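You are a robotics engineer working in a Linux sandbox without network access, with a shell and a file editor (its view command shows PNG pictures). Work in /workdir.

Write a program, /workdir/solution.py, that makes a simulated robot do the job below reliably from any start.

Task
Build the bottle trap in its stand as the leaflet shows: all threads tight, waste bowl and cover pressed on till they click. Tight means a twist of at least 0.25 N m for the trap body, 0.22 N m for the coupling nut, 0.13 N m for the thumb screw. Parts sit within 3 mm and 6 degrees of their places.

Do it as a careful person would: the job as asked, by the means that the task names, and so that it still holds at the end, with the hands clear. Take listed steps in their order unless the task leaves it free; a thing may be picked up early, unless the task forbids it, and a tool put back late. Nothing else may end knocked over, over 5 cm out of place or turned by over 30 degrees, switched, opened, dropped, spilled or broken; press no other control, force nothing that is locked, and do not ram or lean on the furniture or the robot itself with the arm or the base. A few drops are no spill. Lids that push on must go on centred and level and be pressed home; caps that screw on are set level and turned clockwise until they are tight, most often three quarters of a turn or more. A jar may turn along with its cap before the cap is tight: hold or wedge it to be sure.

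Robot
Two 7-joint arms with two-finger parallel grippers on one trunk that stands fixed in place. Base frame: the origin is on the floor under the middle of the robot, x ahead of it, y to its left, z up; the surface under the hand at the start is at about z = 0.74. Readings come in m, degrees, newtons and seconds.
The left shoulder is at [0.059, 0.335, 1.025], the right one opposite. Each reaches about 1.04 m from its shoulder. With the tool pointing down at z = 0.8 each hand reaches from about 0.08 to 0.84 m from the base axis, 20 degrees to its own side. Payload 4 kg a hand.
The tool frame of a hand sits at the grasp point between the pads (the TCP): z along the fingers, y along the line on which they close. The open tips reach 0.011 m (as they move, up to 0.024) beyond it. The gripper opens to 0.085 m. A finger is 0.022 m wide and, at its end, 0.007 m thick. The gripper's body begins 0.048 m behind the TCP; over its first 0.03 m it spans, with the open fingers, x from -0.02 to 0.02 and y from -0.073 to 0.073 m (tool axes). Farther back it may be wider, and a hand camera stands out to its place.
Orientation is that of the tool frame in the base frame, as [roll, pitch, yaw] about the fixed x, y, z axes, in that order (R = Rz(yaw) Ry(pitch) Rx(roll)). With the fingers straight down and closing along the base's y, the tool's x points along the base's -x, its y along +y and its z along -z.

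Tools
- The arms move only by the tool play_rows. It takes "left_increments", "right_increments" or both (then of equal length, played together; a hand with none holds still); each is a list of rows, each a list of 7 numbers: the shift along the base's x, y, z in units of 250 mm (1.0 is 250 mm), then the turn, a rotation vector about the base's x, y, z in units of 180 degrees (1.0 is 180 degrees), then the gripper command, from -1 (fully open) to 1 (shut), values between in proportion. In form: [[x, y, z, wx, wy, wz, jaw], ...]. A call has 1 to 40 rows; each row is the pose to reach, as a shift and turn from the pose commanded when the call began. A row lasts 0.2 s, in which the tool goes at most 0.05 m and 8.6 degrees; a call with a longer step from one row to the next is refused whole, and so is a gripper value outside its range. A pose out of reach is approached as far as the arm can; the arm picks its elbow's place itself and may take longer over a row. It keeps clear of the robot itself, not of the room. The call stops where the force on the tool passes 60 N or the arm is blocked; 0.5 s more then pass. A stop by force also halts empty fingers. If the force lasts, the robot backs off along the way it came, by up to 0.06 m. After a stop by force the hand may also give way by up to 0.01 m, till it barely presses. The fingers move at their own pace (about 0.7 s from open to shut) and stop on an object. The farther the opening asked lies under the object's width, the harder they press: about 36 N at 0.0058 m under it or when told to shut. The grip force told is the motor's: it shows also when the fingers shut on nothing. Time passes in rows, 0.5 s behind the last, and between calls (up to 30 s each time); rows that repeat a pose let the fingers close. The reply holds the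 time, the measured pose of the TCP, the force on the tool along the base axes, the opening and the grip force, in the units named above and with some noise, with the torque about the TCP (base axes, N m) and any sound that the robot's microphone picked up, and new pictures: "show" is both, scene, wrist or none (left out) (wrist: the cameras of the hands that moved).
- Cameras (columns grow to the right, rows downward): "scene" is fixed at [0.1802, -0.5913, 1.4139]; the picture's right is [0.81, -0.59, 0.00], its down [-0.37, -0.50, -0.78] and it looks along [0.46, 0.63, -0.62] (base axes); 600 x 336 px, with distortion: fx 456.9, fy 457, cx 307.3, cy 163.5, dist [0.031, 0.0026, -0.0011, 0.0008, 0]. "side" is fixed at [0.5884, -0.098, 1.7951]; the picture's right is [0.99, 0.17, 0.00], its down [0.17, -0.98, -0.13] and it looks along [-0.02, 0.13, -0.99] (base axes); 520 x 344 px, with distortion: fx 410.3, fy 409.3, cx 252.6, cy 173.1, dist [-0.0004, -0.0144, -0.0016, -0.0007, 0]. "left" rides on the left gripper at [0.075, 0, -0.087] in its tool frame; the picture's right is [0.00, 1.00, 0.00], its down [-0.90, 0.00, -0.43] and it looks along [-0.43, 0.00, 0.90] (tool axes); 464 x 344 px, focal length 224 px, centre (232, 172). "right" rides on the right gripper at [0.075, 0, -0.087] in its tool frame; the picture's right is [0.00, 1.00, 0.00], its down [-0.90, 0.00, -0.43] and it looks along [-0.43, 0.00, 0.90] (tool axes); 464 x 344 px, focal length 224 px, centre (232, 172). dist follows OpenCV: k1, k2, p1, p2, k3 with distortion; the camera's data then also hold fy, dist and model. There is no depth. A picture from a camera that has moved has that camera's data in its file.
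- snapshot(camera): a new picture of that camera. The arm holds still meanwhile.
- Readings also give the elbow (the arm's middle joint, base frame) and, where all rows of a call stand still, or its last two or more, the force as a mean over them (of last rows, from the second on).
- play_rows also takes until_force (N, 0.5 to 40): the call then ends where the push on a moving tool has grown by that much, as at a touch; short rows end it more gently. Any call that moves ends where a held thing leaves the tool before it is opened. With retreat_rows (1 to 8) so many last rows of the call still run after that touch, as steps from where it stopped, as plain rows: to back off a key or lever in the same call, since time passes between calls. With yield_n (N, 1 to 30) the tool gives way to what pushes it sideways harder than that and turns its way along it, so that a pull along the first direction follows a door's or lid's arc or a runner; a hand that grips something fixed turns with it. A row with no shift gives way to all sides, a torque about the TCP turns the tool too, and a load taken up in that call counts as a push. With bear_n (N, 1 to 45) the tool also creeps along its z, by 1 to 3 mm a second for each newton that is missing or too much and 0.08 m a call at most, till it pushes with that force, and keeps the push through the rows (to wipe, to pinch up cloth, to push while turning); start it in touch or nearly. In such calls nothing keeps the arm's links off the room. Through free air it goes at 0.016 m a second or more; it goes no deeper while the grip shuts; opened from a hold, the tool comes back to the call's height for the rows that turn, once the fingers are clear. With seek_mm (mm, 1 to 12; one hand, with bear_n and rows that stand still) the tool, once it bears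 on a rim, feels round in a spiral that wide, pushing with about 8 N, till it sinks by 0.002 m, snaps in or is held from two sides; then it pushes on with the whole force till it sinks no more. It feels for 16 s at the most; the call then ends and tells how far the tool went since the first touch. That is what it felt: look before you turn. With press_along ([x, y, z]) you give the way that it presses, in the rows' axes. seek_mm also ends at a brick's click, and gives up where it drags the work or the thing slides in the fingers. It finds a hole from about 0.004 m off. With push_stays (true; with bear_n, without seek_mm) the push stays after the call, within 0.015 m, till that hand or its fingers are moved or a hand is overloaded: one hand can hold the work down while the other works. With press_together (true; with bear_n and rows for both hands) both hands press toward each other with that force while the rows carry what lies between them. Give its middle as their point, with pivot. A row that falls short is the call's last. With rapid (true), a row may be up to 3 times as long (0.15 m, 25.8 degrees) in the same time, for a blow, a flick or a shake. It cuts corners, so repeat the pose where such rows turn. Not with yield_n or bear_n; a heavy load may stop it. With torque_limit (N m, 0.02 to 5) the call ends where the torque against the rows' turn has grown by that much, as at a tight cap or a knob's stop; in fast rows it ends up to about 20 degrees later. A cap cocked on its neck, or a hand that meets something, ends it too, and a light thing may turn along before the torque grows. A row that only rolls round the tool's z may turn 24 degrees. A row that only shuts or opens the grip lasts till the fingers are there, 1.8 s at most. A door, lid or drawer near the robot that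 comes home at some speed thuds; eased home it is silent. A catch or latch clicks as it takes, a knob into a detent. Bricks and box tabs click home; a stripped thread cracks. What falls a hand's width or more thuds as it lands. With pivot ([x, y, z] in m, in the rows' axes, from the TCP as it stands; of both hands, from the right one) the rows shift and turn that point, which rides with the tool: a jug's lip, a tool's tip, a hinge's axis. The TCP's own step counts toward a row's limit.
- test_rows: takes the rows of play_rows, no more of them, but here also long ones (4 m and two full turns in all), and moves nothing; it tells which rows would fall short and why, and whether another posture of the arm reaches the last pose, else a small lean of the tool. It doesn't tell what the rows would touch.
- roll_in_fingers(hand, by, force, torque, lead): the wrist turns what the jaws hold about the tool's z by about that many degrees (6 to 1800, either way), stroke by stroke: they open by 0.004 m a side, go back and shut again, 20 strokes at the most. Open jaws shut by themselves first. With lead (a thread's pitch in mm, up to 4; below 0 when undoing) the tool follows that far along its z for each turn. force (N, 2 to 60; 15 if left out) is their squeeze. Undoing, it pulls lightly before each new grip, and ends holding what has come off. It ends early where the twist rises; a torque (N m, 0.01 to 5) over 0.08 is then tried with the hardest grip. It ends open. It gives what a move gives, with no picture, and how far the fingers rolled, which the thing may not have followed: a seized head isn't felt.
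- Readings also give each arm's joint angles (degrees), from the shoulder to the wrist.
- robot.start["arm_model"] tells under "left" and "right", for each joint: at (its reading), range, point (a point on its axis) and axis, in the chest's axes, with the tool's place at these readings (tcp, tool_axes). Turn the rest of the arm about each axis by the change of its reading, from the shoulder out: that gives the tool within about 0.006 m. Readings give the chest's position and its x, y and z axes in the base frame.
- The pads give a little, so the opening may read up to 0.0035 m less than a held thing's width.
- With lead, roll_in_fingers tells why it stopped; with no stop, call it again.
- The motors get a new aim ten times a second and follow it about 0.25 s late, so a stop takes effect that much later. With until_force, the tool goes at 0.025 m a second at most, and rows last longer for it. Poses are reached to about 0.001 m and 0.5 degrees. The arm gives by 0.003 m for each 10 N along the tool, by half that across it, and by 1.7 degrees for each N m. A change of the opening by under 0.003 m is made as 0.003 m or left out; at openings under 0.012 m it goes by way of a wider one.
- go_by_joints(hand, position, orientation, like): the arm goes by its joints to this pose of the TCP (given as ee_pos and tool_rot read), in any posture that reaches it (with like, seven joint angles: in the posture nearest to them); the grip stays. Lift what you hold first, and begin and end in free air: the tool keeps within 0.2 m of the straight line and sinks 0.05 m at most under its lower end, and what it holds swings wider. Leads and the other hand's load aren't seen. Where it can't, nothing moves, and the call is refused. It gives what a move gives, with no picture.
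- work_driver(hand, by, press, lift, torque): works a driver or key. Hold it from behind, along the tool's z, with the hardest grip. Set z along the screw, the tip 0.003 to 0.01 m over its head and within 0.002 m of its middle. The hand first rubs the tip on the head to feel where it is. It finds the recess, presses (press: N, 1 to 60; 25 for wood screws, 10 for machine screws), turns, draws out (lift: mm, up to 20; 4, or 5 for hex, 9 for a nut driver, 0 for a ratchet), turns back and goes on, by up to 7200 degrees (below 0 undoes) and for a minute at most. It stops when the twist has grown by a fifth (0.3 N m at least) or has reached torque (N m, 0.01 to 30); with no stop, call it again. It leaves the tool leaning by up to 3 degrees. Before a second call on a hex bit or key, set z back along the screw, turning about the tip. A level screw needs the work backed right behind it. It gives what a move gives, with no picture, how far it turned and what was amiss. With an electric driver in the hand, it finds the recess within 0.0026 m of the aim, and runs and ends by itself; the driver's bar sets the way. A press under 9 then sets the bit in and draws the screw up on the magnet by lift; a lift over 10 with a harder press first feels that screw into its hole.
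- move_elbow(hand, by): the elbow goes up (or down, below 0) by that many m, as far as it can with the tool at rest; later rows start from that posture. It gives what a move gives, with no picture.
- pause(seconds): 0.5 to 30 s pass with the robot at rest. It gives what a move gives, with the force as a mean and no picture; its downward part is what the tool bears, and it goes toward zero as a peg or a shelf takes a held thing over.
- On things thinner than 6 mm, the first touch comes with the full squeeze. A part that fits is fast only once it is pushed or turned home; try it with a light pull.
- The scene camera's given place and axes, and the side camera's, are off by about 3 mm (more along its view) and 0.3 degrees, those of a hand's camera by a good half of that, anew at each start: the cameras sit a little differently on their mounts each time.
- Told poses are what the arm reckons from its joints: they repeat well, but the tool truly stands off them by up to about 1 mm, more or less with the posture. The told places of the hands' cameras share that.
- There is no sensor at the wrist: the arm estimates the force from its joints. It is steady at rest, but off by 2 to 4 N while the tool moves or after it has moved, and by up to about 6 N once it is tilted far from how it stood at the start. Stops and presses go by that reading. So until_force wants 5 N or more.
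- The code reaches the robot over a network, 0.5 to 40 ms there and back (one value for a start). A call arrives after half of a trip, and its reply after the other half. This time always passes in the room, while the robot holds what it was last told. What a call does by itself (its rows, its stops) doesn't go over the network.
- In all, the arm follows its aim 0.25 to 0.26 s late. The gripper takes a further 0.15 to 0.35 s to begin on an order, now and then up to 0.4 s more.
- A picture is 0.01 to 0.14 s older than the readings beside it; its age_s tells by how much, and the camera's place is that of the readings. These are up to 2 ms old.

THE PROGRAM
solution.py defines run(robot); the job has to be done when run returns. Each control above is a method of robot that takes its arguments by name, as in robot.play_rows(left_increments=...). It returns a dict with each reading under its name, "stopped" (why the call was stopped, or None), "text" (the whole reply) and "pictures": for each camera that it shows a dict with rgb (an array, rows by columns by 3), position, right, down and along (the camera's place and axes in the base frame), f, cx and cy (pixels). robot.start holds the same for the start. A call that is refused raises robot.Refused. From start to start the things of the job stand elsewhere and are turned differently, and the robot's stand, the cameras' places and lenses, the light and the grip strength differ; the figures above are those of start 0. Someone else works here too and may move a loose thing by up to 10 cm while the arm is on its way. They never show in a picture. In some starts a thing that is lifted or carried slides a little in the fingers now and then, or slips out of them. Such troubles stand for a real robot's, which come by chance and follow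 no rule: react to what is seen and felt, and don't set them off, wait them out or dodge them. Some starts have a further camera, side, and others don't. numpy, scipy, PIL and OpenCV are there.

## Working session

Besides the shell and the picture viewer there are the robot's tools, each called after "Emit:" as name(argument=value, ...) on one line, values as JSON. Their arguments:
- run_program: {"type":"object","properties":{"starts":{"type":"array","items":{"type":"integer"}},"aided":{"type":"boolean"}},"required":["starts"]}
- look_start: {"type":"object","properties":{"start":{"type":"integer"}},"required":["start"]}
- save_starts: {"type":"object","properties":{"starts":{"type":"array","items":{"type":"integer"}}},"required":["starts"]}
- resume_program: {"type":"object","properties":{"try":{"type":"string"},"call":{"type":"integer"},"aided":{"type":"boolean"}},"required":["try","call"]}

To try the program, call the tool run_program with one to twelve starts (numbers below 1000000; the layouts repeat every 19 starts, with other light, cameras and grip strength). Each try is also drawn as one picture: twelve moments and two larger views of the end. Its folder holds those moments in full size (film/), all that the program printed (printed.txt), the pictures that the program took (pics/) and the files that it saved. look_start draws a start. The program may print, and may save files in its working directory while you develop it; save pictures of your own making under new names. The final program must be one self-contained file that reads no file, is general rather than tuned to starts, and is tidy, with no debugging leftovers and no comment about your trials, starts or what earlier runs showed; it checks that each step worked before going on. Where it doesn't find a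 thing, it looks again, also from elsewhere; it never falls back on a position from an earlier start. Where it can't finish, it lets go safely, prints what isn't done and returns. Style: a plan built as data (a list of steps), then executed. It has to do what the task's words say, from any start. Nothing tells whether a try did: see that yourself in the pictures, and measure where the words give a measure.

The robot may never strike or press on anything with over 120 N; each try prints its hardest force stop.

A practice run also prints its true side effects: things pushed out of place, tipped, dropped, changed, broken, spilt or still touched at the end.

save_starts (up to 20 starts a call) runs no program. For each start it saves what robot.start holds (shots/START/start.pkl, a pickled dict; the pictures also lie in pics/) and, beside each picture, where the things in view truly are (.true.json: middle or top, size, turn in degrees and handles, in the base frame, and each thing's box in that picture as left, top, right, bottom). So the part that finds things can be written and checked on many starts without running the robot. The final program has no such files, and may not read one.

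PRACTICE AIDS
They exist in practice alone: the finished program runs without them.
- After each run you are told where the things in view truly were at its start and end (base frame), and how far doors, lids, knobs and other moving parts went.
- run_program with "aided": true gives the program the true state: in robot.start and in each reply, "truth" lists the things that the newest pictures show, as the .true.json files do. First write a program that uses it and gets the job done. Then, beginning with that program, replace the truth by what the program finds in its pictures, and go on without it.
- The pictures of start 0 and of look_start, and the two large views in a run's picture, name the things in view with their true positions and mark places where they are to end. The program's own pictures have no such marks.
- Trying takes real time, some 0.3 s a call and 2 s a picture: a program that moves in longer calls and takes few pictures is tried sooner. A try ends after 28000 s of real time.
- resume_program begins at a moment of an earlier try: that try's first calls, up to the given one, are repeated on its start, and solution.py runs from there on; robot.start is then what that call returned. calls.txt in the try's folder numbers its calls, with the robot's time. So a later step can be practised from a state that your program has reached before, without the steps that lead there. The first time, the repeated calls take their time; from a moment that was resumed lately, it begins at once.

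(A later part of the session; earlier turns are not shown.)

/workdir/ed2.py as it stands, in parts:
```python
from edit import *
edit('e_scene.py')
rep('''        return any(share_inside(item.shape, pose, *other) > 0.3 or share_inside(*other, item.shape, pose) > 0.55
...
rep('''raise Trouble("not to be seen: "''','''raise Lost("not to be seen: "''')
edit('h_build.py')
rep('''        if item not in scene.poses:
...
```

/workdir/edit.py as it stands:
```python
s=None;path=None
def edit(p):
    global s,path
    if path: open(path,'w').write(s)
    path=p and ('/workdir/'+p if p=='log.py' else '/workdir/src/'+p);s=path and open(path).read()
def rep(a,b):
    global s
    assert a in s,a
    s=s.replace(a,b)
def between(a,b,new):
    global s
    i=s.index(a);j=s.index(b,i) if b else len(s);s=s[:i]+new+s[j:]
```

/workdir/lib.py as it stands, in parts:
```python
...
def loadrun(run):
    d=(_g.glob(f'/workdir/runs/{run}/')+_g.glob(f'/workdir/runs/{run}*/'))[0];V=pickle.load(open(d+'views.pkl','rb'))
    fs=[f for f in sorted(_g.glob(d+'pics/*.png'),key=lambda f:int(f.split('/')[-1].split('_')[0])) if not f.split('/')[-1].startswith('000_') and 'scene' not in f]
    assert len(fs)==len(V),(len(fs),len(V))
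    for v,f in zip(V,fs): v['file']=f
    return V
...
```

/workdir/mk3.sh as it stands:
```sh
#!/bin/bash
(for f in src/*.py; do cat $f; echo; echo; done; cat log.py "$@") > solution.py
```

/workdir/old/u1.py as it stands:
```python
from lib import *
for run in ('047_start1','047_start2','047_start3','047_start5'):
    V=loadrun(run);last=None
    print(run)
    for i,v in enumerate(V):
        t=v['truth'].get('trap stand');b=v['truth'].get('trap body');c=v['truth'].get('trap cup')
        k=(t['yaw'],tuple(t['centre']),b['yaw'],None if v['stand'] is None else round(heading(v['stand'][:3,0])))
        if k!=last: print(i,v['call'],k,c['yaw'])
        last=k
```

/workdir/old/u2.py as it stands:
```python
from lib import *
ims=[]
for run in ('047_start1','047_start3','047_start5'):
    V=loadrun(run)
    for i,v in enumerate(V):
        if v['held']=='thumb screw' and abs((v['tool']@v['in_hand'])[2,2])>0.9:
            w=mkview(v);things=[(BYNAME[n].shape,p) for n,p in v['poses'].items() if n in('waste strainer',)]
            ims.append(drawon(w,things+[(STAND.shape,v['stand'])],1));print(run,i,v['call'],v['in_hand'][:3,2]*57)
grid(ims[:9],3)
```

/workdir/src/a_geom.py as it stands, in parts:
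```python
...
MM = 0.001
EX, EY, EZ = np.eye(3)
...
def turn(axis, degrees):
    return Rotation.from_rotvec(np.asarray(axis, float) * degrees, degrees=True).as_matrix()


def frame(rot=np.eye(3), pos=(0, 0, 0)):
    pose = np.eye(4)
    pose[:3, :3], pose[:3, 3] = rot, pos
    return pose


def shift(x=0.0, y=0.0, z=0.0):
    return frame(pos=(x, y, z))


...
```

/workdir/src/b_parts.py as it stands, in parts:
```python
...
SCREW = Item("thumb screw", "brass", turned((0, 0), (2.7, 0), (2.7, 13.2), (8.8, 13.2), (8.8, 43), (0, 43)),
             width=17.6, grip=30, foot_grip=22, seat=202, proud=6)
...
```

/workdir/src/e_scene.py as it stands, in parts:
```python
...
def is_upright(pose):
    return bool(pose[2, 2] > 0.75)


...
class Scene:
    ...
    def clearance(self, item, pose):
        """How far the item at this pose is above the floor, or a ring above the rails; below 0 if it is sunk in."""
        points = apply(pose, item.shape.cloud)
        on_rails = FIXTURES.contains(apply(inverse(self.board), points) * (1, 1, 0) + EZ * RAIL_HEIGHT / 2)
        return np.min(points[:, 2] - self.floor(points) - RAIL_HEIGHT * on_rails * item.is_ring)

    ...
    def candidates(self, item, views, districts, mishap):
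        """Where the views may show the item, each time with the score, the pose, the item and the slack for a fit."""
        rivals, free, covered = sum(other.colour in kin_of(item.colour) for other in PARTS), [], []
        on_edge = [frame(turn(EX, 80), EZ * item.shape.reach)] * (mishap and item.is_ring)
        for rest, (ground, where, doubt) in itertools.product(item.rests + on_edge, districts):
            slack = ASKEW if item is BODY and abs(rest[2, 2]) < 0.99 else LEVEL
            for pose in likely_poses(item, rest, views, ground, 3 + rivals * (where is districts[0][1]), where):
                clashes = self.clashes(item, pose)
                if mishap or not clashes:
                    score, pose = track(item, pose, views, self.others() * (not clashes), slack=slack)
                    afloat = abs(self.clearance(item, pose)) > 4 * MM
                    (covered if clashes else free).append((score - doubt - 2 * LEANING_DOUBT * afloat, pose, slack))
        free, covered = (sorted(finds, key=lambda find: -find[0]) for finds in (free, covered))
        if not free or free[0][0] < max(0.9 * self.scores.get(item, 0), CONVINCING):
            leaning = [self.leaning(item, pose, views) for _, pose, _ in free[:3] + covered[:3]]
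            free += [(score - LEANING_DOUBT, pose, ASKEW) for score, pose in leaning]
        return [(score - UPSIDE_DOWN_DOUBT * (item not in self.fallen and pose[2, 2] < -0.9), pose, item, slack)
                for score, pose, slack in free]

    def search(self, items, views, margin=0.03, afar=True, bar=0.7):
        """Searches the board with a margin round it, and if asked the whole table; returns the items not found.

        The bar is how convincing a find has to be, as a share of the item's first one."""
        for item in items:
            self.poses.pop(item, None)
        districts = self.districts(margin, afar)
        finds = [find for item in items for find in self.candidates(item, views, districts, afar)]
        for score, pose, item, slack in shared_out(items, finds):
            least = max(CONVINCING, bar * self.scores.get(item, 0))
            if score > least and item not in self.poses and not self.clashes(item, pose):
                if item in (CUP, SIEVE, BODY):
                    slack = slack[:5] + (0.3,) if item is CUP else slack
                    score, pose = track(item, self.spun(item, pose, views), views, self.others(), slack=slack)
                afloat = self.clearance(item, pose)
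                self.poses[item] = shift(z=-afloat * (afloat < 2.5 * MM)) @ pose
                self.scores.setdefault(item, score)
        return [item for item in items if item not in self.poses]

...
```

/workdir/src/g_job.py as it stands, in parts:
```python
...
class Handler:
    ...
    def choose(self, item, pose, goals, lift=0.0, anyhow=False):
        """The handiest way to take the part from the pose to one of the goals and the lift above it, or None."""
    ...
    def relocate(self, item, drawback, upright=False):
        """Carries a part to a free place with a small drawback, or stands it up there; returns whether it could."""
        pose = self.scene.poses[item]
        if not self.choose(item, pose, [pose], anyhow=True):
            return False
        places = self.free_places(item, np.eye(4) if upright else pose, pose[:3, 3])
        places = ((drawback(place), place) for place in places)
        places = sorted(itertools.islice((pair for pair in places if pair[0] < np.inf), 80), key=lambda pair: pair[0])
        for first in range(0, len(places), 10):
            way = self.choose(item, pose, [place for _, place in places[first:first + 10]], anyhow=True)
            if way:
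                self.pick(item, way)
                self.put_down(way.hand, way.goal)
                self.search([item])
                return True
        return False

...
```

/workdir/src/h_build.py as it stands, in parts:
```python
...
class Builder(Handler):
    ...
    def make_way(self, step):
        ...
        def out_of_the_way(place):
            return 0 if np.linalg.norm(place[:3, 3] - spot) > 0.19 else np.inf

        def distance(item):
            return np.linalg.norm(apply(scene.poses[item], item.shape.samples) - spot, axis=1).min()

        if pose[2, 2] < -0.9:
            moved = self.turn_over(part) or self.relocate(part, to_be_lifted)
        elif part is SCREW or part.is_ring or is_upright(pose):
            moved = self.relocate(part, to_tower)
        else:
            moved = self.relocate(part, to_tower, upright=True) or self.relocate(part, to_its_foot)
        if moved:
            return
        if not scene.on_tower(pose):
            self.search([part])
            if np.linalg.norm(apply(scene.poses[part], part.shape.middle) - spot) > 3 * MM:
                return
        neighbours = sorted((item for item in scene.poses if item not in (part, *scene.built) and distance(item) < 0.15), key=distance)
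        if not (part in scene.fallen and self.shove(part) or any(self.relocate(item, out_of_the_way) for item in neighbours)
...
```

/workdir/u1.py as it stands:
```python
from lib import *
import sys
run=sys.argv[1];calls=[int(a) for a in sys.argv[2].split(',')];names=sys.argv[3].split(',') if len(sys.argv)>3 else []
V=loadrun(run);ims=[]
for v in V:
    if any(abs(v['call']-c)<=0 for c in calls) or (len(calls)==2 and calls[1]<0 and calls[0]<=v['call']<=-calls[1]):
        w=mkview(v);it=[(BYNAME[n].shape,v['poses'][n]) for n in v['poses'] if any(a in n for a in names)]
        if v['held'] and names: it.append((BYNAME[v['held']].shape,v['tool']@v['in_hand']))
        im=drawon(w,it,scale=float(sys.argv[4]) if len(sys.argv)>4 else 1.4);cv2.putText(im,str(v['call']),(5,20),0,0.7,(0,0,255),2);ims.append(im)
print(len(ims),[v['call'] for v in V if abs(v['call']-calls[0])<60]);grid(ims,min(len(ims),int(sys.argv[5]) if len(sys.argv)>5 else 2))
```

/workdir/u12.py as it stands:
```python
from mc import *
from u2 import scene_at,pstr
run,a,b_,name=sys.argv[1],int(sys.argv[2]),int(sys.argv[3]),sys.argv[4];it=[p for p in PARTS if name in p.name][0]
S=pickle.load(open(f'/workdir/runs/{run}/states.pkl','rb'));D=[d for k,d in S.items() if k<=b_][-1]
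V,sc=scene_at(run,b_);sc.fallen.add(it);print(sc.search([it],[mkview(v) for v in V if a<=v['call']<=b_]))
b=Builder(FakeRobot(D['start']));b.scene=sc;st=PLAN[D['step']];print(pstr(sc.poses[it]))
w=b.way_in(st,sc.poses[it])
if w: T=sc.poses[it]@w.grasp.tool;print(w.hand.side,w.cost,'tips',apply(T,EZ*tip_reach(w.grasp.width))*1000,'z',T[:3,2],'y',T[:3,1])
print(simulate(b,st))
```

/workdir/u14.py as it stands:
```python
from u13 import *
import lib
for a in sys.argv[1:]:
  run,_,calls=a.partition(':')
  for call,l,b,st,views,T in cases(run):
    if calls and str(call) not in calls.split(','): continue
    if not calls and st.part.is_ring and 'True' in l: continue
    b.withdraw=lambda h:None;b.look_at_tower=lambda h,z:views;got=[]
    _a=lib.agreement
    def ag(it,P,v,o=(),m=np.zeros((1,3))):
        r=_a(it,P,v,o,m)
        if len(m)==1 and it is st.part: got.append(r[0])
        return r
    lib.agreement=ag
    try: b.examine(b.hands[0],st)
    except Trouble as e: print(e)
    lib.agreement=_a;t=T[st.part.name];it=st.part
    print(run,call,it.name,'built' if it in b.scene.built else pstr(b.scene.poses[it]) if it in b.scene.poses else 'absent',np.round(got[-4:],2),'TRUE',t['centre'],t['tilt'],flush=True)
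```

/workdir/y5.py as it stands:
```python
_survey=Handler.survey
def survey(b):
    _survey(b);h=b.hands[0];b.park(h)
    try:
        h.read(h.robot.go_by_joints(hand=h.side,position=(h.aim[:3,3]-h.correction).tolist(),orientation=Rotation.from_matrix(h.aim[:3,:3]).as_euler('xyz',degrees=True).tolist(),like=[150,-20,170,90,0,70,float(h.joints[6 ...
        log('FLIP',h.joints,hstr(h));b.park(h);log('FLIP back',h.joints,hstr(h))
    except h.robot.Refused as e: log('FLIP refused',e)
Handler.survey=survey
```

```bash
cd /workdir && cat src/c_hand.py src/f_arm.py
```

```text
# ---------------------------------------------------------------- the hand (tool frame)

FULL_OPENING, PAD_HALF_WIDTH, JAW_ROOM = 0.085, 11 * MM, 10 * MM
DOWN = np.diag([-1.0, 1.0, -1.0])
HAND_BULK = Shape(Box((-45, -76, -360), (98, 76, -25)))


def tip_reach(opening):
    """How far the finger tips reach beyond the tool's origin at this opening."""
    sine = 0.643 - (FULL_OPENING - opening) / 2 / 0.05715
    return 0.011 + 0.05715 * (np.sqrt(1 - sine ** 2) - 0.766)


def tool_rotation(yaw, pitch=0.0):
    """Fingers down, camera opposite to the yaw heading; the pitch swings the fingers toward that heading."""
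    return turn(EZ, yaw) @ turn(EY, -pitch) @ DOWN


def hand_boxes(opening):
    """Boxes that enclose the hand and the wrist; the first two are the pads."""
    y, z = opening / 2 / MM, tip_reach(opening) / MM
    fingers = [(11, y, y + 7, z - 37.5, z), (8, y, y + 15, z - 10, z - 4), (8, y, y + 19, z - 17, z - 10),
               (12, y, y + 25, z - 26, z - 17), (18, y, y + 33, z - 45, z - 26),
               (20, max(y - 8, 0), min(y + 45, 76), z - 62, z - 42), (20, 0, 76, -92, z - 60)]
    boxes = [Box((-x, min(s * y0, s * y1), z0), (x, max(s * y0, s * y1), z1))
             for x, y0, y1, z0, z1 in fingers for s in (-1, 1)]
    return boxes + [Box((-20, -42, -100), (20, 42, -48)), Box((-55, -20, -121), (-30, 20, -81)),
                    Box((62, -25, -115), (98, 25, -81)), Box((38, -20, -125), (75, 20, -100)),
                    Box((35, -45, -177), (85, 45, -128)), Box((-42, -42, -360), (42, 42, -97))]


@lru_cache
def hand_cloud(opening):
    """Points on the hand, closer together on the fingers."""
    return np.concatenate([box.surface((5 if i < 10 else 12) * MM) for i, box in enumerate(hand_boxes(opening))])


@dataclass(frozen=True, eq=False)
class Grasp:
    """A way to hold a part: the tool's pose in the part's frame, the width between the pads, and how poor a way it is."""

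    tool: np.ndarray
    width: float
    cost: float = 0.0

    @property
    def opening(self):
        return self.width + JAW_ROOM


def clasp(width, grip, spin=0.0, pitch=0.0, deepest=np.inf):
    """A grasp across a part's axis, with the pads' lowest corner at the grip height, at most so deep past the axis."""
    cosine, sine, reach = np.cos(np.radians(pitch)), np.sin(np.radians(abs(pitch))), tip_reach(width)
    past_axis = min(max(PAD_HALF_WIDTH * (2 * cosine - max(0, 1 - abs(pitch) / 30)), 10 * MM), deepest)
    along = (past_axis - reach * sine - PAD_HALF_WIDTH * abs(cosine)) * np.sign(pitch)
    tool = frame(tool_rotation(0, pitch), (along, 0, grip + reach * cosine + PAD_HALF_WIDTH * sine))
    return Grasp(frame(turn(EZ, spin)) @ tool, width)


def pinch(width, grip, spin, pitch, aside=0.0, roll=0.0):
    """A grasp with the middle of the finger tips at the grip height, this far aside from the part's axis."""
    tips = frame(turn(EX, roll) @ tool_rotation(0, pitch), (0, aside, grip))
    return Grasp(frame(turn(EZ, spin)) @ tips @ shift(z=-tip_reach(width)), width)


def end_pinch(length, spin, past_axis, aside, side):
    """A grasp with a finger on each end of a part, coming from the side that lies opposite to the spin heading."""
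    tips = frame(np.transpose([side * EY, side * EZ, EX]), (past_axis, aside, length / 2))
    return Grasp(frame(turn(EZ, spin)) @ tips @ shift(z=-tip_reach(length)), length)


def wall_pinch(ring, grip, spin, pitch, side, roll=0.0):
    """A grasp with one finger inside the ring; the flat pad bridges the inner curve."""
    outer, inner = ring.shape.solids[0].outline[[0, 4], 0]
    width = outer - np.sqrt(inner ** 2 - PAD_HALF_WIDTH ** 2)
    return pinch(width, grip, spin, pitch, side * (outer - width / 2), roll)
# ---------------------------------------------------------------- arms

class Trouble(Exception):
    """Something did not go as planned; the step may be tried again."""


class Arm:
    """One arm: its readings, a model of its reach with the elbow up, and its moves."""

    ROLL_LIMIT, BEND_RANGE = 150.0, (28.0, 112.0)

    def __init__(self, robot, side):
        self.robot, self.side = robot, side
        start, model = robot.start, robot.start["arm_model"][side]
        chest = frame(np.transpose(start["chest axes"]), start["chest position"])
        joints = apply(chest, [model["point"][i] for i in (1, 3, 5)] + [model["tcp"]])
        self.shoulder, self.outward = joints[0], np.sign(joints[0][1])
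        self.upper, self.fore, self.hand = np.linalg.norm(np.diff(joints, axis=0), axis=1)
        self.longest = self.upper + self.fore - 8 * MM
        self.roll_sign = np.sign(np.dot(model["axis"][6], model["tool_axes"][2]))
        self.correction, self.mount, self.tint = np.zeros(3), np.eye(4), None
        self.held, self.in_hand, self.held_width, self.clicked = None, None, 0.0, False
        self.read(start)
        self.aim, self.opening = self.pose, FULL_OPENING

    def read(self, reply):
        value = {key[len(self.side) + 1:]: np.array(v) for key, v in reply.items() if key.startswith(self.side)}
        rot = Rotation.from_euler("xyz", value["tool_rot"], degrees=True).as_matrix()
        self.pose = frame(rot, value["ee_pos"] + self.correction)
        self.force, self.torque, self.joints = value["force"], value["ft_torque"], value["joint angles"]
        self.width, self.squeeze, self.elbow = float(value["width"]), float(value["grasp_force"]), value["elbow"]
        heard = " ".join(line for line in reply.get("text", "").splitlines() if line.startswith("heard"))
        self.clicked |= "snap" in heard or "click" in heard
        self.reply = reply

    def correct(self, offset):
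        """Takes it that the hand truly stands this far from where it was thought to."""
        self.correction = self.correction + offset
        self.pose, self.aim = shift(*offset) @ self.pose, shift(*offset) @ self.aim

    def rest(self):
        self.read(self.robot.pause(seconds=0.5))

    def look(self):
        self.rest()
        picture = self.robot.snapshot(camera=self.side)["pictures"][self.side]
        picture = {**picture, "position": picture["position"] + self.correction}
        return View(picture, self.pose, self.width, self.mount, self.tint)

    @property
    def load(self):
        """The pose of the held part."""
        return self.pose @ self.in_hand

    def cloud(self):
        """Points on the hand and on what it holds, in the tool's frame."""
        held = [apply(self.in_hand, self.held.shape.cloud[::3])] if self.held else []
        return np.concatenate([hand_cloud(self.held_width if self.held else self.opening), *held])

    def posture(self, pose):
        """Distance from shoulder to wrist, and the wrist's bend and roll, at this pose or at each of a stack of them."""
        span = pose[..., :3, 3] - self.hand * pose[..., :3, 2] - self.shoulder
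        stretch, along = np.linalg.norm(span, axis=-1, keepdims=True), unit(span)
        foot = np.clip((self.upper ** 2 - self.fore ** 2 + stretch ** 2) / (2 * stretch), -self.upper, self.upper)
        forearm = span - foot * along - np.sqrt(self.upper ** 2 - foot ** 2) * unit(EZ - along[..., 2:] * along)
        x, y, z = np.einsum("...i,...ij->j...", forearm, pose[..., :3, :3])
        return np.linalg.norm(span, axis=-1), np.degrees(np.arctan2(np.hypot(x, y), z)), -np.degrees(np.arctan2(y, x))

    def effort(self, pose):
        """How awkward the pose, or each of a stack, is for this arm; infinite if it is out of reach."""
        stretch, bend, roll = self.posture(pose)
        reached = ((0.36 < stretch) & (stretch <= self.longest) & (abs(roll) < self.ROLL_LIMIT)
                   & (self.BEND_RANGE[0] < bend) & (bend < self.BEND_RANGE[1]))
        return (roll / 120) ** 4 + 3 * stretch + 12 * np.maximum(stretch - self.longest + 0.05, 0) + np.where(reached, 0, np.inf)

    def rolled(self, pose, roll):
        """The pose, brought within reach and with the wrist rolled this far from its middle."""
        pose = self.leaned(pose)
        return pose @ frame(turn(EZ, roll - self.posture(pose)[2]))

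    def leaned(self, pose):
        """The pose, leaned away from the shoulder by as little as brings it within reach."""
        hinge = unit(np.cross(pose[:3, 2], pose[:3, 3] - self.shoulder))
        for _ in range(40):
            stretch, bend, _ = self.posture(pose)
            excess = max(np.degrees((stretch - self.longest) / self.hand), (bend - self.BEND_RANGE[1]) / 2 - 1)
            if excess <= 0:
                break
            pose = turned_about(pose, pose[:3, 3], turn(hinge, excess + 0.02))
        return pose

    def rows(self, start, poses):
        jaw, spin = 1 - 2 * self.opening / FULL_OPENING, np.zeros(3)
        for pose in poses:
            short = rotation_vector(pose[:3, :3] @ start[:3, :3].T)
            spin = min(short, short - 360 * unit(short), key=lambda option: np.linalg.norm(option - spin))
            yield [*((pose[:3, 3] - start[:3, 3]) / 0.25).tolist(), *(spin / 180).tolist(), float(jaw)]

    def play(self, poses, **options):
        """Goes through the poses, one a row; returns why it stopped early, or None."""
        for first in range(0, len(poses), 36):
            batch = poses[first:first + 36]
            self.read(self.robot.play_rows(**{self.side + "_increments": list(self.rows(self.aim, batch))}, **options))
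            stopped = self.reply["stopped"]
            self.aim = self.pose if stopped else batch[-1]
            if stopped and "left the tool" in stopped and self.held:
                raise Trouble(f"the {self.held.name} has left the fingers")
            if stopped:
                return stopped
        return None

    def follow(self, poses):
        """Goes through the poses in free air and checks that the hand arrives with what it holds."""
        while poses:
            poses = self.line(self.aim, poses[0], 0.049) + poses[1:]
            batch, poses = poses[:15], poses[15:]
            stopped = self.play(batch)
            if stopped and "left the tool" in stopped:
                nearest = np.argmin([np.dot(gap(self.pose, pose), (200, 1)) for pose in batch])
                poses = batch[nearest:] + poses
                continue
            distance, angle = gap(self.pose, self.aim)
            if distance > 1.5 * MM or angle > 1:
                self.aim = self.pose
            if stopped or distance > 10 * MM or angle > 3:
                raise Trouble(f"the {self.side} hand did not arrive ({stopped or 'it fell short'})")
            if len(batch) > 4:
                self.raise_elbow()

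    def raise_elbow(self):
        """Rolling the wrist swings the elbow aside; this brings it back up."""
        along = unit(self.pose[:3, 3] - self.hand * self.pose[:3, 2] - self.shoulder)
        if angle_between(np.cross(along, self.elbow - self.shoulder), np.cross(along, EZ)) > 18:
            self.read(self.robot.move_elbow(hand=self.side, by=0.25))

    def unwind(self):
        """Turns a shoulder back that has spun round on the way; the hand has to be in free air."""
        if abs(self.joints[0]) > 110:
            angles = Rotation.from_matrix(self.aim[:3, :3]).as_euler("xyz", degrees=True)
            self.read(self.robot.go_by_joints(hand=self.side, position=(self.aim[:3, 3] - self.correction).tolist(),
                                              orientation=angles.tolist(), like=[0, 20, 0, 90, 0, 70, self.joints[6]]))
            self.aim = self.pose

    def line(self, start, end, step=0.04):
        distance, angle = gap(start, end)
        count = int(np.ceil(max(distance / step, angle / 8, 1)))
        return [blend(start, end, (i + 1) / count) for i in range(count)]

    def swing(self, start, end):
        """A straight path on which the wrist rolls the way that keeps it off its stop."""
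        now = self.roll_sign * self.joints[6]
        first, last = now + wrap(self.posture(start)[2] - now), self.posture(end)[2]
        level = start.copy()
        level[:3, 3] = end[:3, 3]
        hinge = np.cross(start[:3, 2], end[:3, 2])
        level[:3, :3] = turn(unit(hinge), angle_between(start[:3, 2], end[:3, 2])) @ start[:3, :3]
        count, path = int(max(gap(start, level)[0] / 0.04, (gap(start, level)[1] + abs(last - first)) / 7.5)) + 1, []
        for share in np.arange(1, count) / count:
            pose = self.leaned(blend(start, level, share))
            path.append(pose @ frame(turn(EZ, first + share * (last - first) - self.posture(pose)[2])))
        return [pose for a, b in zip([start] + path, path + [end]) for pose in self.line(a, b, 0.048)]

    def move(self, goal, step=0.04):
        self.follow(self.line(self.aim, goal, step))

    def settle(self, goal):
        """Goes to a pose near by and corrects what is left by the readings."""
        self.move(goal)
        tried = 0.0
        for _ in range(6):
            distance, angle = gap(self.pose, goal)
            tried += distance / 2
            if distance < 0.35 * MM and angle < 0.25 or tried > 4 * MM:
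                break
            self.aim = blend(goal, self.pose, 0.5)
            self.play([goal])

    def feel(self, goal, force=7.0, step=2.5 * MM):
        """Goes slowly toward the goal; returns whether it met something on the way."""
        stopped = self.play(self.line(self.aim, goal, step), until_force=force)
        if stopped and "left the tool" in stopped:
            return self.feel(goal, force, step)
        return bool(stopped)

    def roll(self, degrees, step, **options):
        """Rolls the tool round its own axis; returns why it stopped early, or None."""
        angles = np.linspace(0, degrees, int(np.ceil(abs(degrees) / step)) + 1)[1:]
        return self.play([self.aim @ frame(turn(EZ, angle)) for angle in angles], **options)

    def rise(self, height, step=0.04):
        self.move(self.leaned(shift(z=height) @ self.aim), step)

    def set_opening(self, opening):
        self.opening = float(np.clip(opening, 0, FULL_OPENING))
        return self.play([self.aim])

    def grip(self, item, width):
        self.set_opening(0)
        self.held_width = width
        if abs(self.width - width) > 4 * MM:
            raise Trouble(f"the fingers missed the {item.name}")

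    def holds(self):
        return self.held is not None and abs(self.width - self.held_width) < 4.5 * MM
```

```bash
cd /workdir && cat > /tmp/e2.py <<'E'
from edit import *
edit('e_scene.py')
rep('''                afloat = self.clearance(item, pose)
                self.poses[item] = shift''','''                if item.is_ring and pose[2, 2] < 0:
                    pose = pose @ frame(turn(EX, 180), EZ * item.height)
                afloat = self.clearance(item, pose)
                self.poses[item] = shift''')
edit('h_build.py')
rep('''elif part is SCREW or part.is_ring or is_upright(pose):''','''elif part is SCREW or is_upright(pose):''')
edit(None)
E
PYTHONPATH=. python /tmp/e2.py; grep -n -i "drop\|recover" runs/064_start70/log.txt | head -8 | cut -c1-200; python u12.py 064_start75 297 315 "cup seal" 2>&1 | tail; python - <<'E'
from lib import *
V=loadrun('064_start70')
print([v['call'] for v in V if v['call']>200])
E
```

```text
32:  66  135.8    #### DROP trap cup foot [588.1  56.4 808. ] from tower 56
34:  67  137.5  recover #### Trouble('the trap cup has left the fingers')
87: 257  395.7    #### DROP cup seal foot [587.2   0.4 861.5] from tower 0
89: 258  396.8  recover #### Trouble('the cup seal has left the fingers')
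101: 307  470.4  recover #### Misplaced('the cup seal does not sit right')
108: 340  523.3  recover #### Misplaced('the cup seal does not sit right')
115: 373  575.4  recover #### Misplaced('the cup seal does not sit right')
123: 407  629.8  recover #### Misplaced('the cup seal does not sit right')
[]
[584. -15. 804.] yaw 12 tilt 74
left 12.282188085958879 tips [610.237 -10.034 801.483] z [ 0.066 -0.903 -0.425] y [-0.986 -0.123  0.109]
(True, [('pick', 'cup seal', 'left', 8, 6)])
[214, 228, 233, 236, 256, 269, 273, 278, 298, 302, 307, 331, 335, 340, 364, 368, 373, 398, 402, 407, 430, 434, 439, 463, 467, 471, 496, 500, 505]
```

```bash
cd /workdir && python u14.py 064_start70:269 2>&1 | tail -3;  python u12.py 064_start70 269 278 "cup seal" 2>&1 | tail -4; cat y4.py; cat log.py
```

```text
  File "/workdir/u12.py", line 6, in <module>
    b=Builder(FakeRobot(D['start']));b.scene=sc;st=PLAN[D['step']];print(pstr(sc.poses[it]))
                                                                              ~~~~~~~~^^^^
KeyError: Item(name='cup seal', colour='black', shape=<lib.Shape object at 0x7f29c123e570>, width=0.0, grip=1.5, foot_grip=0.0, seat=60.4, proud=0.0, period=0.0, soft=True)
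ATTEMPTS=8
import random
RNG=random.Random();DROP={'t':None,'done':set(),'p':0.45}
_grip=Arm.grip
def grip(h,item,width):
    _grip(h,item,width);DROP['t']=None
    if item not in BUILDER[0].scene.built and item not in DROP['done']:
        DROP['done'].add(item)
        if RNG.random()<DROP['p']: DROP['t']=CLK[0]+RNG.uniform(1,8.5)
Arm.grip=grip
_play=Arm.play
def play(h,poses,**o):
    if h.held and h.holds() and DROP['t'] and CLK[0]+0.2*len(poses)+0.5>DROP['t']:
        k=int(np.clip((DROP['t']-CLK[0])/0.2-1,0,len(poses)-1));DROP['t']=None
        rows=list(h.rows(h.aim,poses[:k+3][:36]))
        for r in rows[k:]: r[6]=float(1-2*min(h.width+0.008,0.085)/FULL_OPENING)
        h.read(h.robot.play_rows(**{h.side+'_increments':rows},**o));h.aim=h.pose
        log('#### DROP',h.held.name,'foot',mm(h.load),'from tower %.0f'%(np.linalg.norm((h.load-BUILDER[0].scene.stand)[:2,3])*1000))
        _play(h,[h.aim]);raise Trouble('the %s has left the fingers'%h.held.name)
    return _play(h,poses,**o)
Arm.play=play
# ---- dev logging
import pickle,time,traceback,sys
np.set_printoptions(suppress=True,precision=2,linewidth=220)
TRUTH={};LOG=open('log.txt','w');CLK=[0,0];VIEWS=[];DEPTH=[0]
def log(*a): print('%4d %6.1f'%(CLK[1],CLK[0]),'  '*DEPTH[0],*a,file=LOG,flush=True)
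class Spy:
    def __init__(s,r):
        s._r=r;s.start=r.start;s.Refused=r.Refused
        for t in r.start.get('truth') or []: TRUTH[t['name']]=t
    def __getattr__(s,n):
        f=getattr(s._r,n)
        def g(**k):
            o=f(**k);CLK[1]+=1;CLK[0]=o.get('clock',CLK[0])
            for t in o.get('truth') or []: TRUTH[t['name']]=t
            ex=[l for l in o.get('text','').split('\n') if l.startswith('heard')]
            if o.get('stopped') or ex or n=='move_elbow': log('!',n,str(o.get('stopped'))[:110],*ex)
            return o
        return g
def mm(P): return np.round(P[:3,3]*1000,1)
def tstr(it):
    t=TRUTH.get({'stand':'trap stand'}.get(it.name,it.name))
    if not t: return ''
    c=np.array(t['centre'])
    if it is BODY and t['tilt']<20: c=c-turn(EZ,t['yaw'])[:,0]*0.02
    return 'TRUE %s yaw %s tilt %s z %s'%(np.round(c[:2]*1000),t['yaw'],t['tilt'],t['foot_top_z'])
def pstr(P): return '%s yaw %.1f tilt %.1f'%(mm(P),heading(P[:3,0]),angle_between(P[:3,2],EZ))
def hstr(h): return '%s %s F%s T%s w %.1f g %.0f'%(h.side[0],mm(h.pose),h.force,h.torque,h.width*1000,h.squeeze)
def wrapm(cls,name,before=None,after=None):
    f=getattr(cls,name)
    def g(*a,**k):
        if before: log(name,before(*a,**k))
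        DEPTH[0]+=1
        try: r=f(*a,**k)
        finally: DEPTH[0]-=1
        if after:
            m=after(r,*a,**k)
            if m: log(name+':',m)
        return r
    setattr(cls,name,g)
LAST={}
_track,_agree,_fit=track,agreement,fit
def track(item,*a,**k):
    r=_track(item,*a,**k);LAST[item.name]=r;return r
def agreement(item,*a,**k):
    r=_agree(item,*a,**k);LAST['score']=r;return r
def fit(*a,**k):
    r=_fit(*a,**k);LAST['fit']=r;return r
def _look(r,h):
    VIEWS.append(dict(side=h.side,call=CLK[1],rgb=np.uint8(h.robot._last['rgb']) if 0 else None,told=r.told,tool=r.tool,w=r.opening,mount=h.mount,tint=h.tint,f=r.focal,c=r.centre,truth=dict(TRUTH),
      held=h.held and h.held.name,in_hand=h.in_hand,poses={i.name:p for i,p in BUILDER[0].scene.poses.items()} if BUILDER[0].scene else {},stand=BUILDER[0].scene and BUILDER[0].scene.stand,board=BUILDER[0].scene and BUILDER[0].scene.board))
    return ''
BUILDER=[None]
wrapm(Handler,'__init__',after=lambda r,s,rb:BUILDER.__setitem__(0,s))
wrapm(Arm,'look',after=_look)
wrapm(Handler,'survey',after=lambda r,s:'\n'+'\n'.join('      %-14s %.2f %s %s'%(i.name,s.scene.scores[i],pstr(p),tstr(i)) for i,p in s.scene.poses.items())+'\n stand '+pstr(s.scene.stand)+tstr(STAND))
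wrapm(Handler,'feel_board',after=lambda r,s,h,v:'%s %.2f'%(h.side,h.correction[2]*1000))
wrapm(Handler,'search',before=lambda s,i:[x.name for x in i],after=lambda r,s,i:[(x.name,pstr(s.scene.poses[x]),tstr(x)) for x in i])
wrapm(Handler,'confirm',after=lambda r,s,v,i,**k:'%.2f/%.2f %s %s'%(LAST.get(i.name,[0])[0],s.scene.scores[i],pstr(s.scene.poses[i]),tstr(i)))
wrapm(Handler,'pick',before=lambda s,i,w:'%s %s pitch %.0f w %.0f cost %.1f posture %s -> %s'%(i.name,w.hand.side,angle_between(w.grasp.tool[:3,2],-EZ),w.grasp.width*1000,w.cost,np.array(w.hand.posture(s.scene.poses[i]@w.grasp.tool)),np.array(w.hand.posture(w.goal@w.grasp.tool))))
wrapm(Handler,'check_held',before=None,after=lambda r,s,h,v:'in hand %s axis %s | %s %s'%(mm(h.in_hand),h.in_hand[:3,2]*57.3,pstr(v.tool@h.in_hand),tstr(h.held)))
wrapm(Handler,'let_go',before=lambda s,h,p=None:' part '+pstr(h.pose@h.in_hand))
wrapm(Arm,'settle',after=lambda r,h,g:SET.append((CLK[1],gap(h.pose,g)[0]*1000)));SET=[]
wrapm(Handler,'turn_over',before=lambda s,i:'#### '+i.name)
wrapm(Handler,'shove',before=lambda s,i:'#### '+i.name,after=lambda r,s,i:'#### '+str(r))
wrapm(Builder,'level_ring',before=lambda *a:'')
wrapm(Handler,'relocate',before=lambda s,i,*a,**k:(i.name,k))
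wrapm(Arm,'feel',after=lambda r,h,g,*a,**k:(r or h.held) and '%s %s goal %s %s'%(r,hstr(h),mm(g),'foot %.1f'%((h.pose@h.in_hand)[2,3]*1000) if h.held else ''))
wrapm(Builder,'find_tower',after=lambda r,s,g,v=None,o=():v and 'shown %.2f stand %.2f yaw %.1f/%s | %s %.2f %s %s'%(v[0].shown(STAND,r,[*s.scene.others(),*o]),LAST.get('stand',[0])[0],heading(r[:3,0]),TRUTH.get('trap stand',{}).get('yaw'),g.name,_agree(g,LAST['fit'],v,[*s.scene.others(g),*o])[0],pstr(LAST['fit']),tstr(g)))
wrapm(Builder,'inspect',after=lambda r,s,h,i:'%s %.2f %s vs %s %s'%(r,LAST['score'][0],pstr(LAST['fit']),mm(s.scene.poses[i]),tstr(i)))
wrapm(Builder,'stroke',after=lambda r,s,h,st:'twist %.2f left %.0f %s yaw %.1f'%(r,s.degrees_left(st),hstr(h),heading(h.pose[:3,0])))
wrapm(Builder,'examine',after=lambda r,s,h,st:'%s %.2f/%.2f %s %s'%(st.part in s.scene.built,LAST['score'][0],s.scene.scores[st.part],pstr(s.scene.poses[st.part]) if st.part in s.scene.poses else 'ABSENT',tstr(st.part)))
wrapm(Builder,'recover',before=lambda s,st,t:'#### '+repr(t))
wrapm(Builder,'put_away',before=lambda s,h:h.held.name)
wrapm(Arm,'grip',after=lambda r,h,i,w:i not in BUILDER[0].scene.built and hstr(h))
STATES={}
def snap(b,st):
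    sc=b.scene;nm=lambda d:{i.name:v for i,v in d.items()}
    STATES[CLK[1]]=dict(step=[i for i,s in enumerate(PLAN) if s is st][0],board=sc.board,stand=sc.stand,poses=nm(sc.poses),scores=nm(sc.scores),built=[i.name for i in sc.built],backdrop=np.float16(sc.backdrop),last=nm(b.last_seen),
        hands=[{k:getattr(h,k) for k in ('correction','mount','tint','aim','opening','clicked','held_width')} for h in b.hands],start={k:v for k,v in START[0].items() if k not in('pictures','truth','text')})
    return '==== '+st.part.name
def restore(b,S):
    BY={p.name:p for p in PARTS};nm=lambda d:{BY[i]:v for i,v in d.items()}
    sc=b.scene=Scene(S['board'],S['stand']);sc.poses,sc.scores,sc.built,sc.backdrop,b.last_seen=nm(S['poses']),nm(S['scores']),[BY[n] for n in S['built']],np.float64(S['backdrop']),nm(S['last'])
    for h,d in zip(b.hands,S['hands']): h.__dict__.update(d)
START=[None];RESUME=None
_follow=Arm.follow
def follow(h,poses):
    try: _follow(h,poses)
    except Trouble as e:
        k=int(np.argmin([gap(h.pose,p)[0] for p in poses]))
        log('SHORT',hstr(h),'near',k,len(poses),mm(poses[k]),'gap',np.array(gap(h.pose,poses[k]))*(1000,1),'posture',np.array(h.posture(poses[k])),'last',mm(poses[-1]),np.array(h.posture(poses[-1])),'q',h.joints,'elbow',h.elbow,'z',h.pose[:3,2],[l for l in h.reply['text'].split('\n') if not l.startswith(('clock','left','right','chest','truth'))][:3]);raise
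Arm.follow=follow
wrapm(Builder,'bear_and_roll',after=lambda r,s,h,st,p,pc:'push %.0f left %.0f %s %s'%(p*1000,s.degrees_left(st),hstr(h),tyaw(h,'thumb screw','waste strainer','waste bowl') if p>0.005 else ''))
wrapm(Builder,'bears_twist',after=lambda r,s,h,st:str(r))
wrapm(Builder,'wring',before=lambda s,st:str(tyaw(s.hands[0],'thumb screw','waste strainer','waste bowl')))
PLAN=[replace(st,skill=Builder.wring) if st.skill.__name__=='wring' else st for st in PLAN]
def tyaw(hand,*names):
    if not TRUTH: return ''
    o=hand.robot.snapshot(camera='scene')
    return [TRUTH[n]['yaw'] for n in names]
for n in ('place','press','screw','wring'):
    old=getattr(Builder,n);wrapm(Builder,n,before=snap);getattr(Builder,n).__name__=n
    PLAN=[replace(st,skill=getattr(Builder,n)) if st.skill is old else st for st in PLAN]
_run=run
def run(robot):
    global PLAN
    try:
        if RESUME:
            o=robot.pause(seconds=0.5);robot.start.update({**RESUME['start'],**o});PLAN0=PLAN
            def survey(b): restore(b,RESUME);[h.rest() for h in b.hands]
            Handler.survey=survey;_snap=RESUME['step']
            for i in range(_snap): PLAN[i]=replace(PLAN[i],skill=lambda *a:None)
        START[0]=robot.start;_run(Spy(robot))
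    except Exception as e:
        log(traceback.format_exc());print('EXC',repr(e))
    finally: log('settle',np.round([e for _,e in SET],1));pickle.dump(VIEWS,open('views.pkl','wb'));pickle.dump(STATES,open('states.pkl','wb'))
```

```bash
cd /workdir && python u2.py 064_start70 269 278 "cup seal" 2>&1 | tail -7; python u1.py 064_start70 269,-278 none 1.0 3
```

```text
   0.33 [473. 215. 773.] yaw -7 tilt 36
   0.31 [638. 236. 775.] yaw 2 tilt 21
   0.31 [472. 224. 763.] yaw -0 tilt 0
   0.28 [482. 217. 776.] yaw -0 tilt 2
   0.26 [664. 224. 770.] yaw -55 tilt 111
3 views; base score 0.52 1 6s
False TRUE [0.577, 0.032, 0.82] 90 -155.0
3 [214, 228, 233, 236, 256, 269, 273, 278, 298, 302, 307]
```

View /workdir/v/a.png

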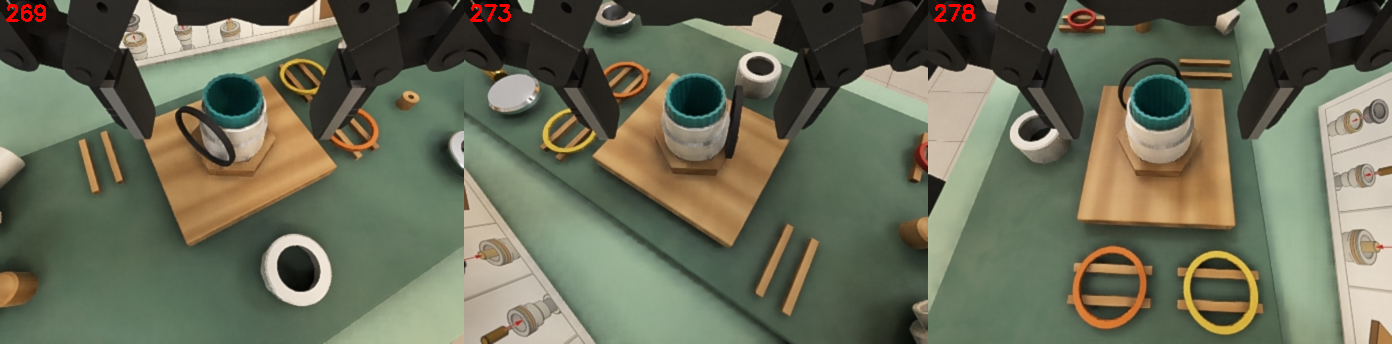

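```bash
cd /workdir && cat > /tmp/e3.py <<'E'
from edit import *
edit('e_scene.py')
rep('''on_edge = [frame(turn(EX, 80), EZ * item.shape.reach)] * (mishap and item.is_ring)''','''on_edge = [frame(turn(EX, tilt), EZ * (item.shape.reach + up * MM)) for tilt, up in ((75, 0), (88, 12)) if mishap and item.is_ring]''')
edit(None)
E
PYTHONPATH=. python /tmp/e3.py; (python u2.py 064_start70 269 278 "cup seal" > /tmp/o1 2>&1 & python u12.py 064_start70 269 278 "cup seal" > /tmp/o2 2>&1 & python u2.py 064_start75 297 315 "cup seal" > /tmp/o3 2>&1 & wait); tail -7 /tmp/o1 /tmp/o2 /tmp/o3
```

```text
Still running in the background as job /tmp/bash_jobs.1000/eb250719ea42 (pid 17090).
```

```bash
cat /tmp/o1; echo ---; cat /tmp/o2; echo ---; cat /tmp/o3; ps aux | grep "u12\|u2.py" | head -3
```

```text
   0.52 [580.  28. 818.] yaw -156 tilt 88
   0.52 [580.  28. 818.] yaw -156 tilt 88
   0.31 [472. 224. 763.] yaw -0 tilt 0
   0.29 [620.  78. 818.] yaw 180 tilt 88
   0.27 [621.  78. 818.] yaw 180 tilt 88
3 views; base score 0.52 0 8s
[580.  28. 818.] yaw -156 tilt 88 TRUE [0.577, 0.032, 0.82] 90 -155.0
---
---
   0.53 [584. -15. 805.] yaw -174 tilt 75
   0.48 [584. -15. 803.] yaw -177 tilt 74
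   0.24 [ 556. -171.  761.] yaw 1 tilt 12
   0.22 [447. -53. 774.] yaw 2 tilt 20
   0.22 [631. 171. 771.] yaw 1 tilt 41
5 views; base score 0.59 0 17s
[584. -15. 804.] yaw -174 tilt 75 TRUE [0.584, -0.013, 0.805] 74 -120.0
agent    17123  0.0  0.0   4324  2672 ?        S    06:39   0:00 grep u12\|u2.py
```

```bash
cd /workdir && pkill -f u12.py; sed -i '1i import faulthandler;faulthandler.dump_traceback_later(100,exit=True)' u12.py && python -u u12.py 064_start70 269 278 "cup seal" 2>&1 | tail -22 | cut -c1-150
```

```text
[]
[580.  28. 818.] yaw -156 tilt 88
Timeout (0:01:40)!
Thread 0x00007f8c3fd3a780 (most recent call first):
  File "/workdir/src/e_scene.py", line 303 in room
  File "/workdir/src/g_job.py", line 246 in crowding
  File "/workdir/src/g_job.py", line 274 in choose
  File "/workdir/src/h_build.py", line 150 in to_its_foot
  File "/workdir/src/g_job.py", line 381 in <genexpr>
  File "/workdir/src/g_job.py", line 382 in <genexpr>
  File "/workdir/src/g_job.py", line 382 in relocate
  File "/workdir/src/h_build.py", line 166 in make_way
  File "/workdir/src/h_build.py", line 186 in fetch
  File "/workdir/mc.py", line 52 in simulate
  File "/workdir/u12.py", line 10 in <module>
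```

```bash
cd /workdir && cat > /tmp/e4.py <<'E'
from edit import *
edit('h_build.py')
rep('''upright=True) or self.relocate(part, to_its_foot)''','''upright=True) or not part.is_ring and self.relocate(part, to_its_foot)''')
edit('g_job.py')
rep('''        for first in range(0, len(places), 10):
            way = self.choose(item, pose, [place for _, place in places[first:first + 10]], anyhow=True)
''','''        finger_room = shift(z=12 * MM * (upright and item.is_ring))
        for first in range(0, len(places), 10):
            way = self.choose(item, pose, [finger_room @ place for _, place in places[first:first + 10]], anyhow=True)
''')
edit(None)
E
PYTHONPATH=. python /tmp/e4.py; time python -u u12.py 064_start70 269 278 "cup seal" 2>&1 | tail -12 | cut -c1-150
```

```text
[]
[580.  28. 818.] yaw -156 tilt 88
(True, [('pick', 'cup seal', 'right', 29, 6), ('pick', 'cup seal', 'left', 0, 6)])
real	0m9.230s
user	0m9.162s
sys	0m0.222s
```

```bash
cd /workdir && sed "s/if RNG.random()<DROP\['p'\]: DROP\['t'\]=CLK\[0\]+RNG.uniform(1,8.5)/if RNG.random()<(0.7 if item.is_ring else 0.25): DROP['t']=CLK[0]+(RNG.uniform(4,11) if item.is_ring else RNG.uniform(1,8.5))/" y4.py > y5.py && grep -c "0.7 if" y5.py && ./mk3.sh y5.py && python -c "import solution"
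```

```text
1
```

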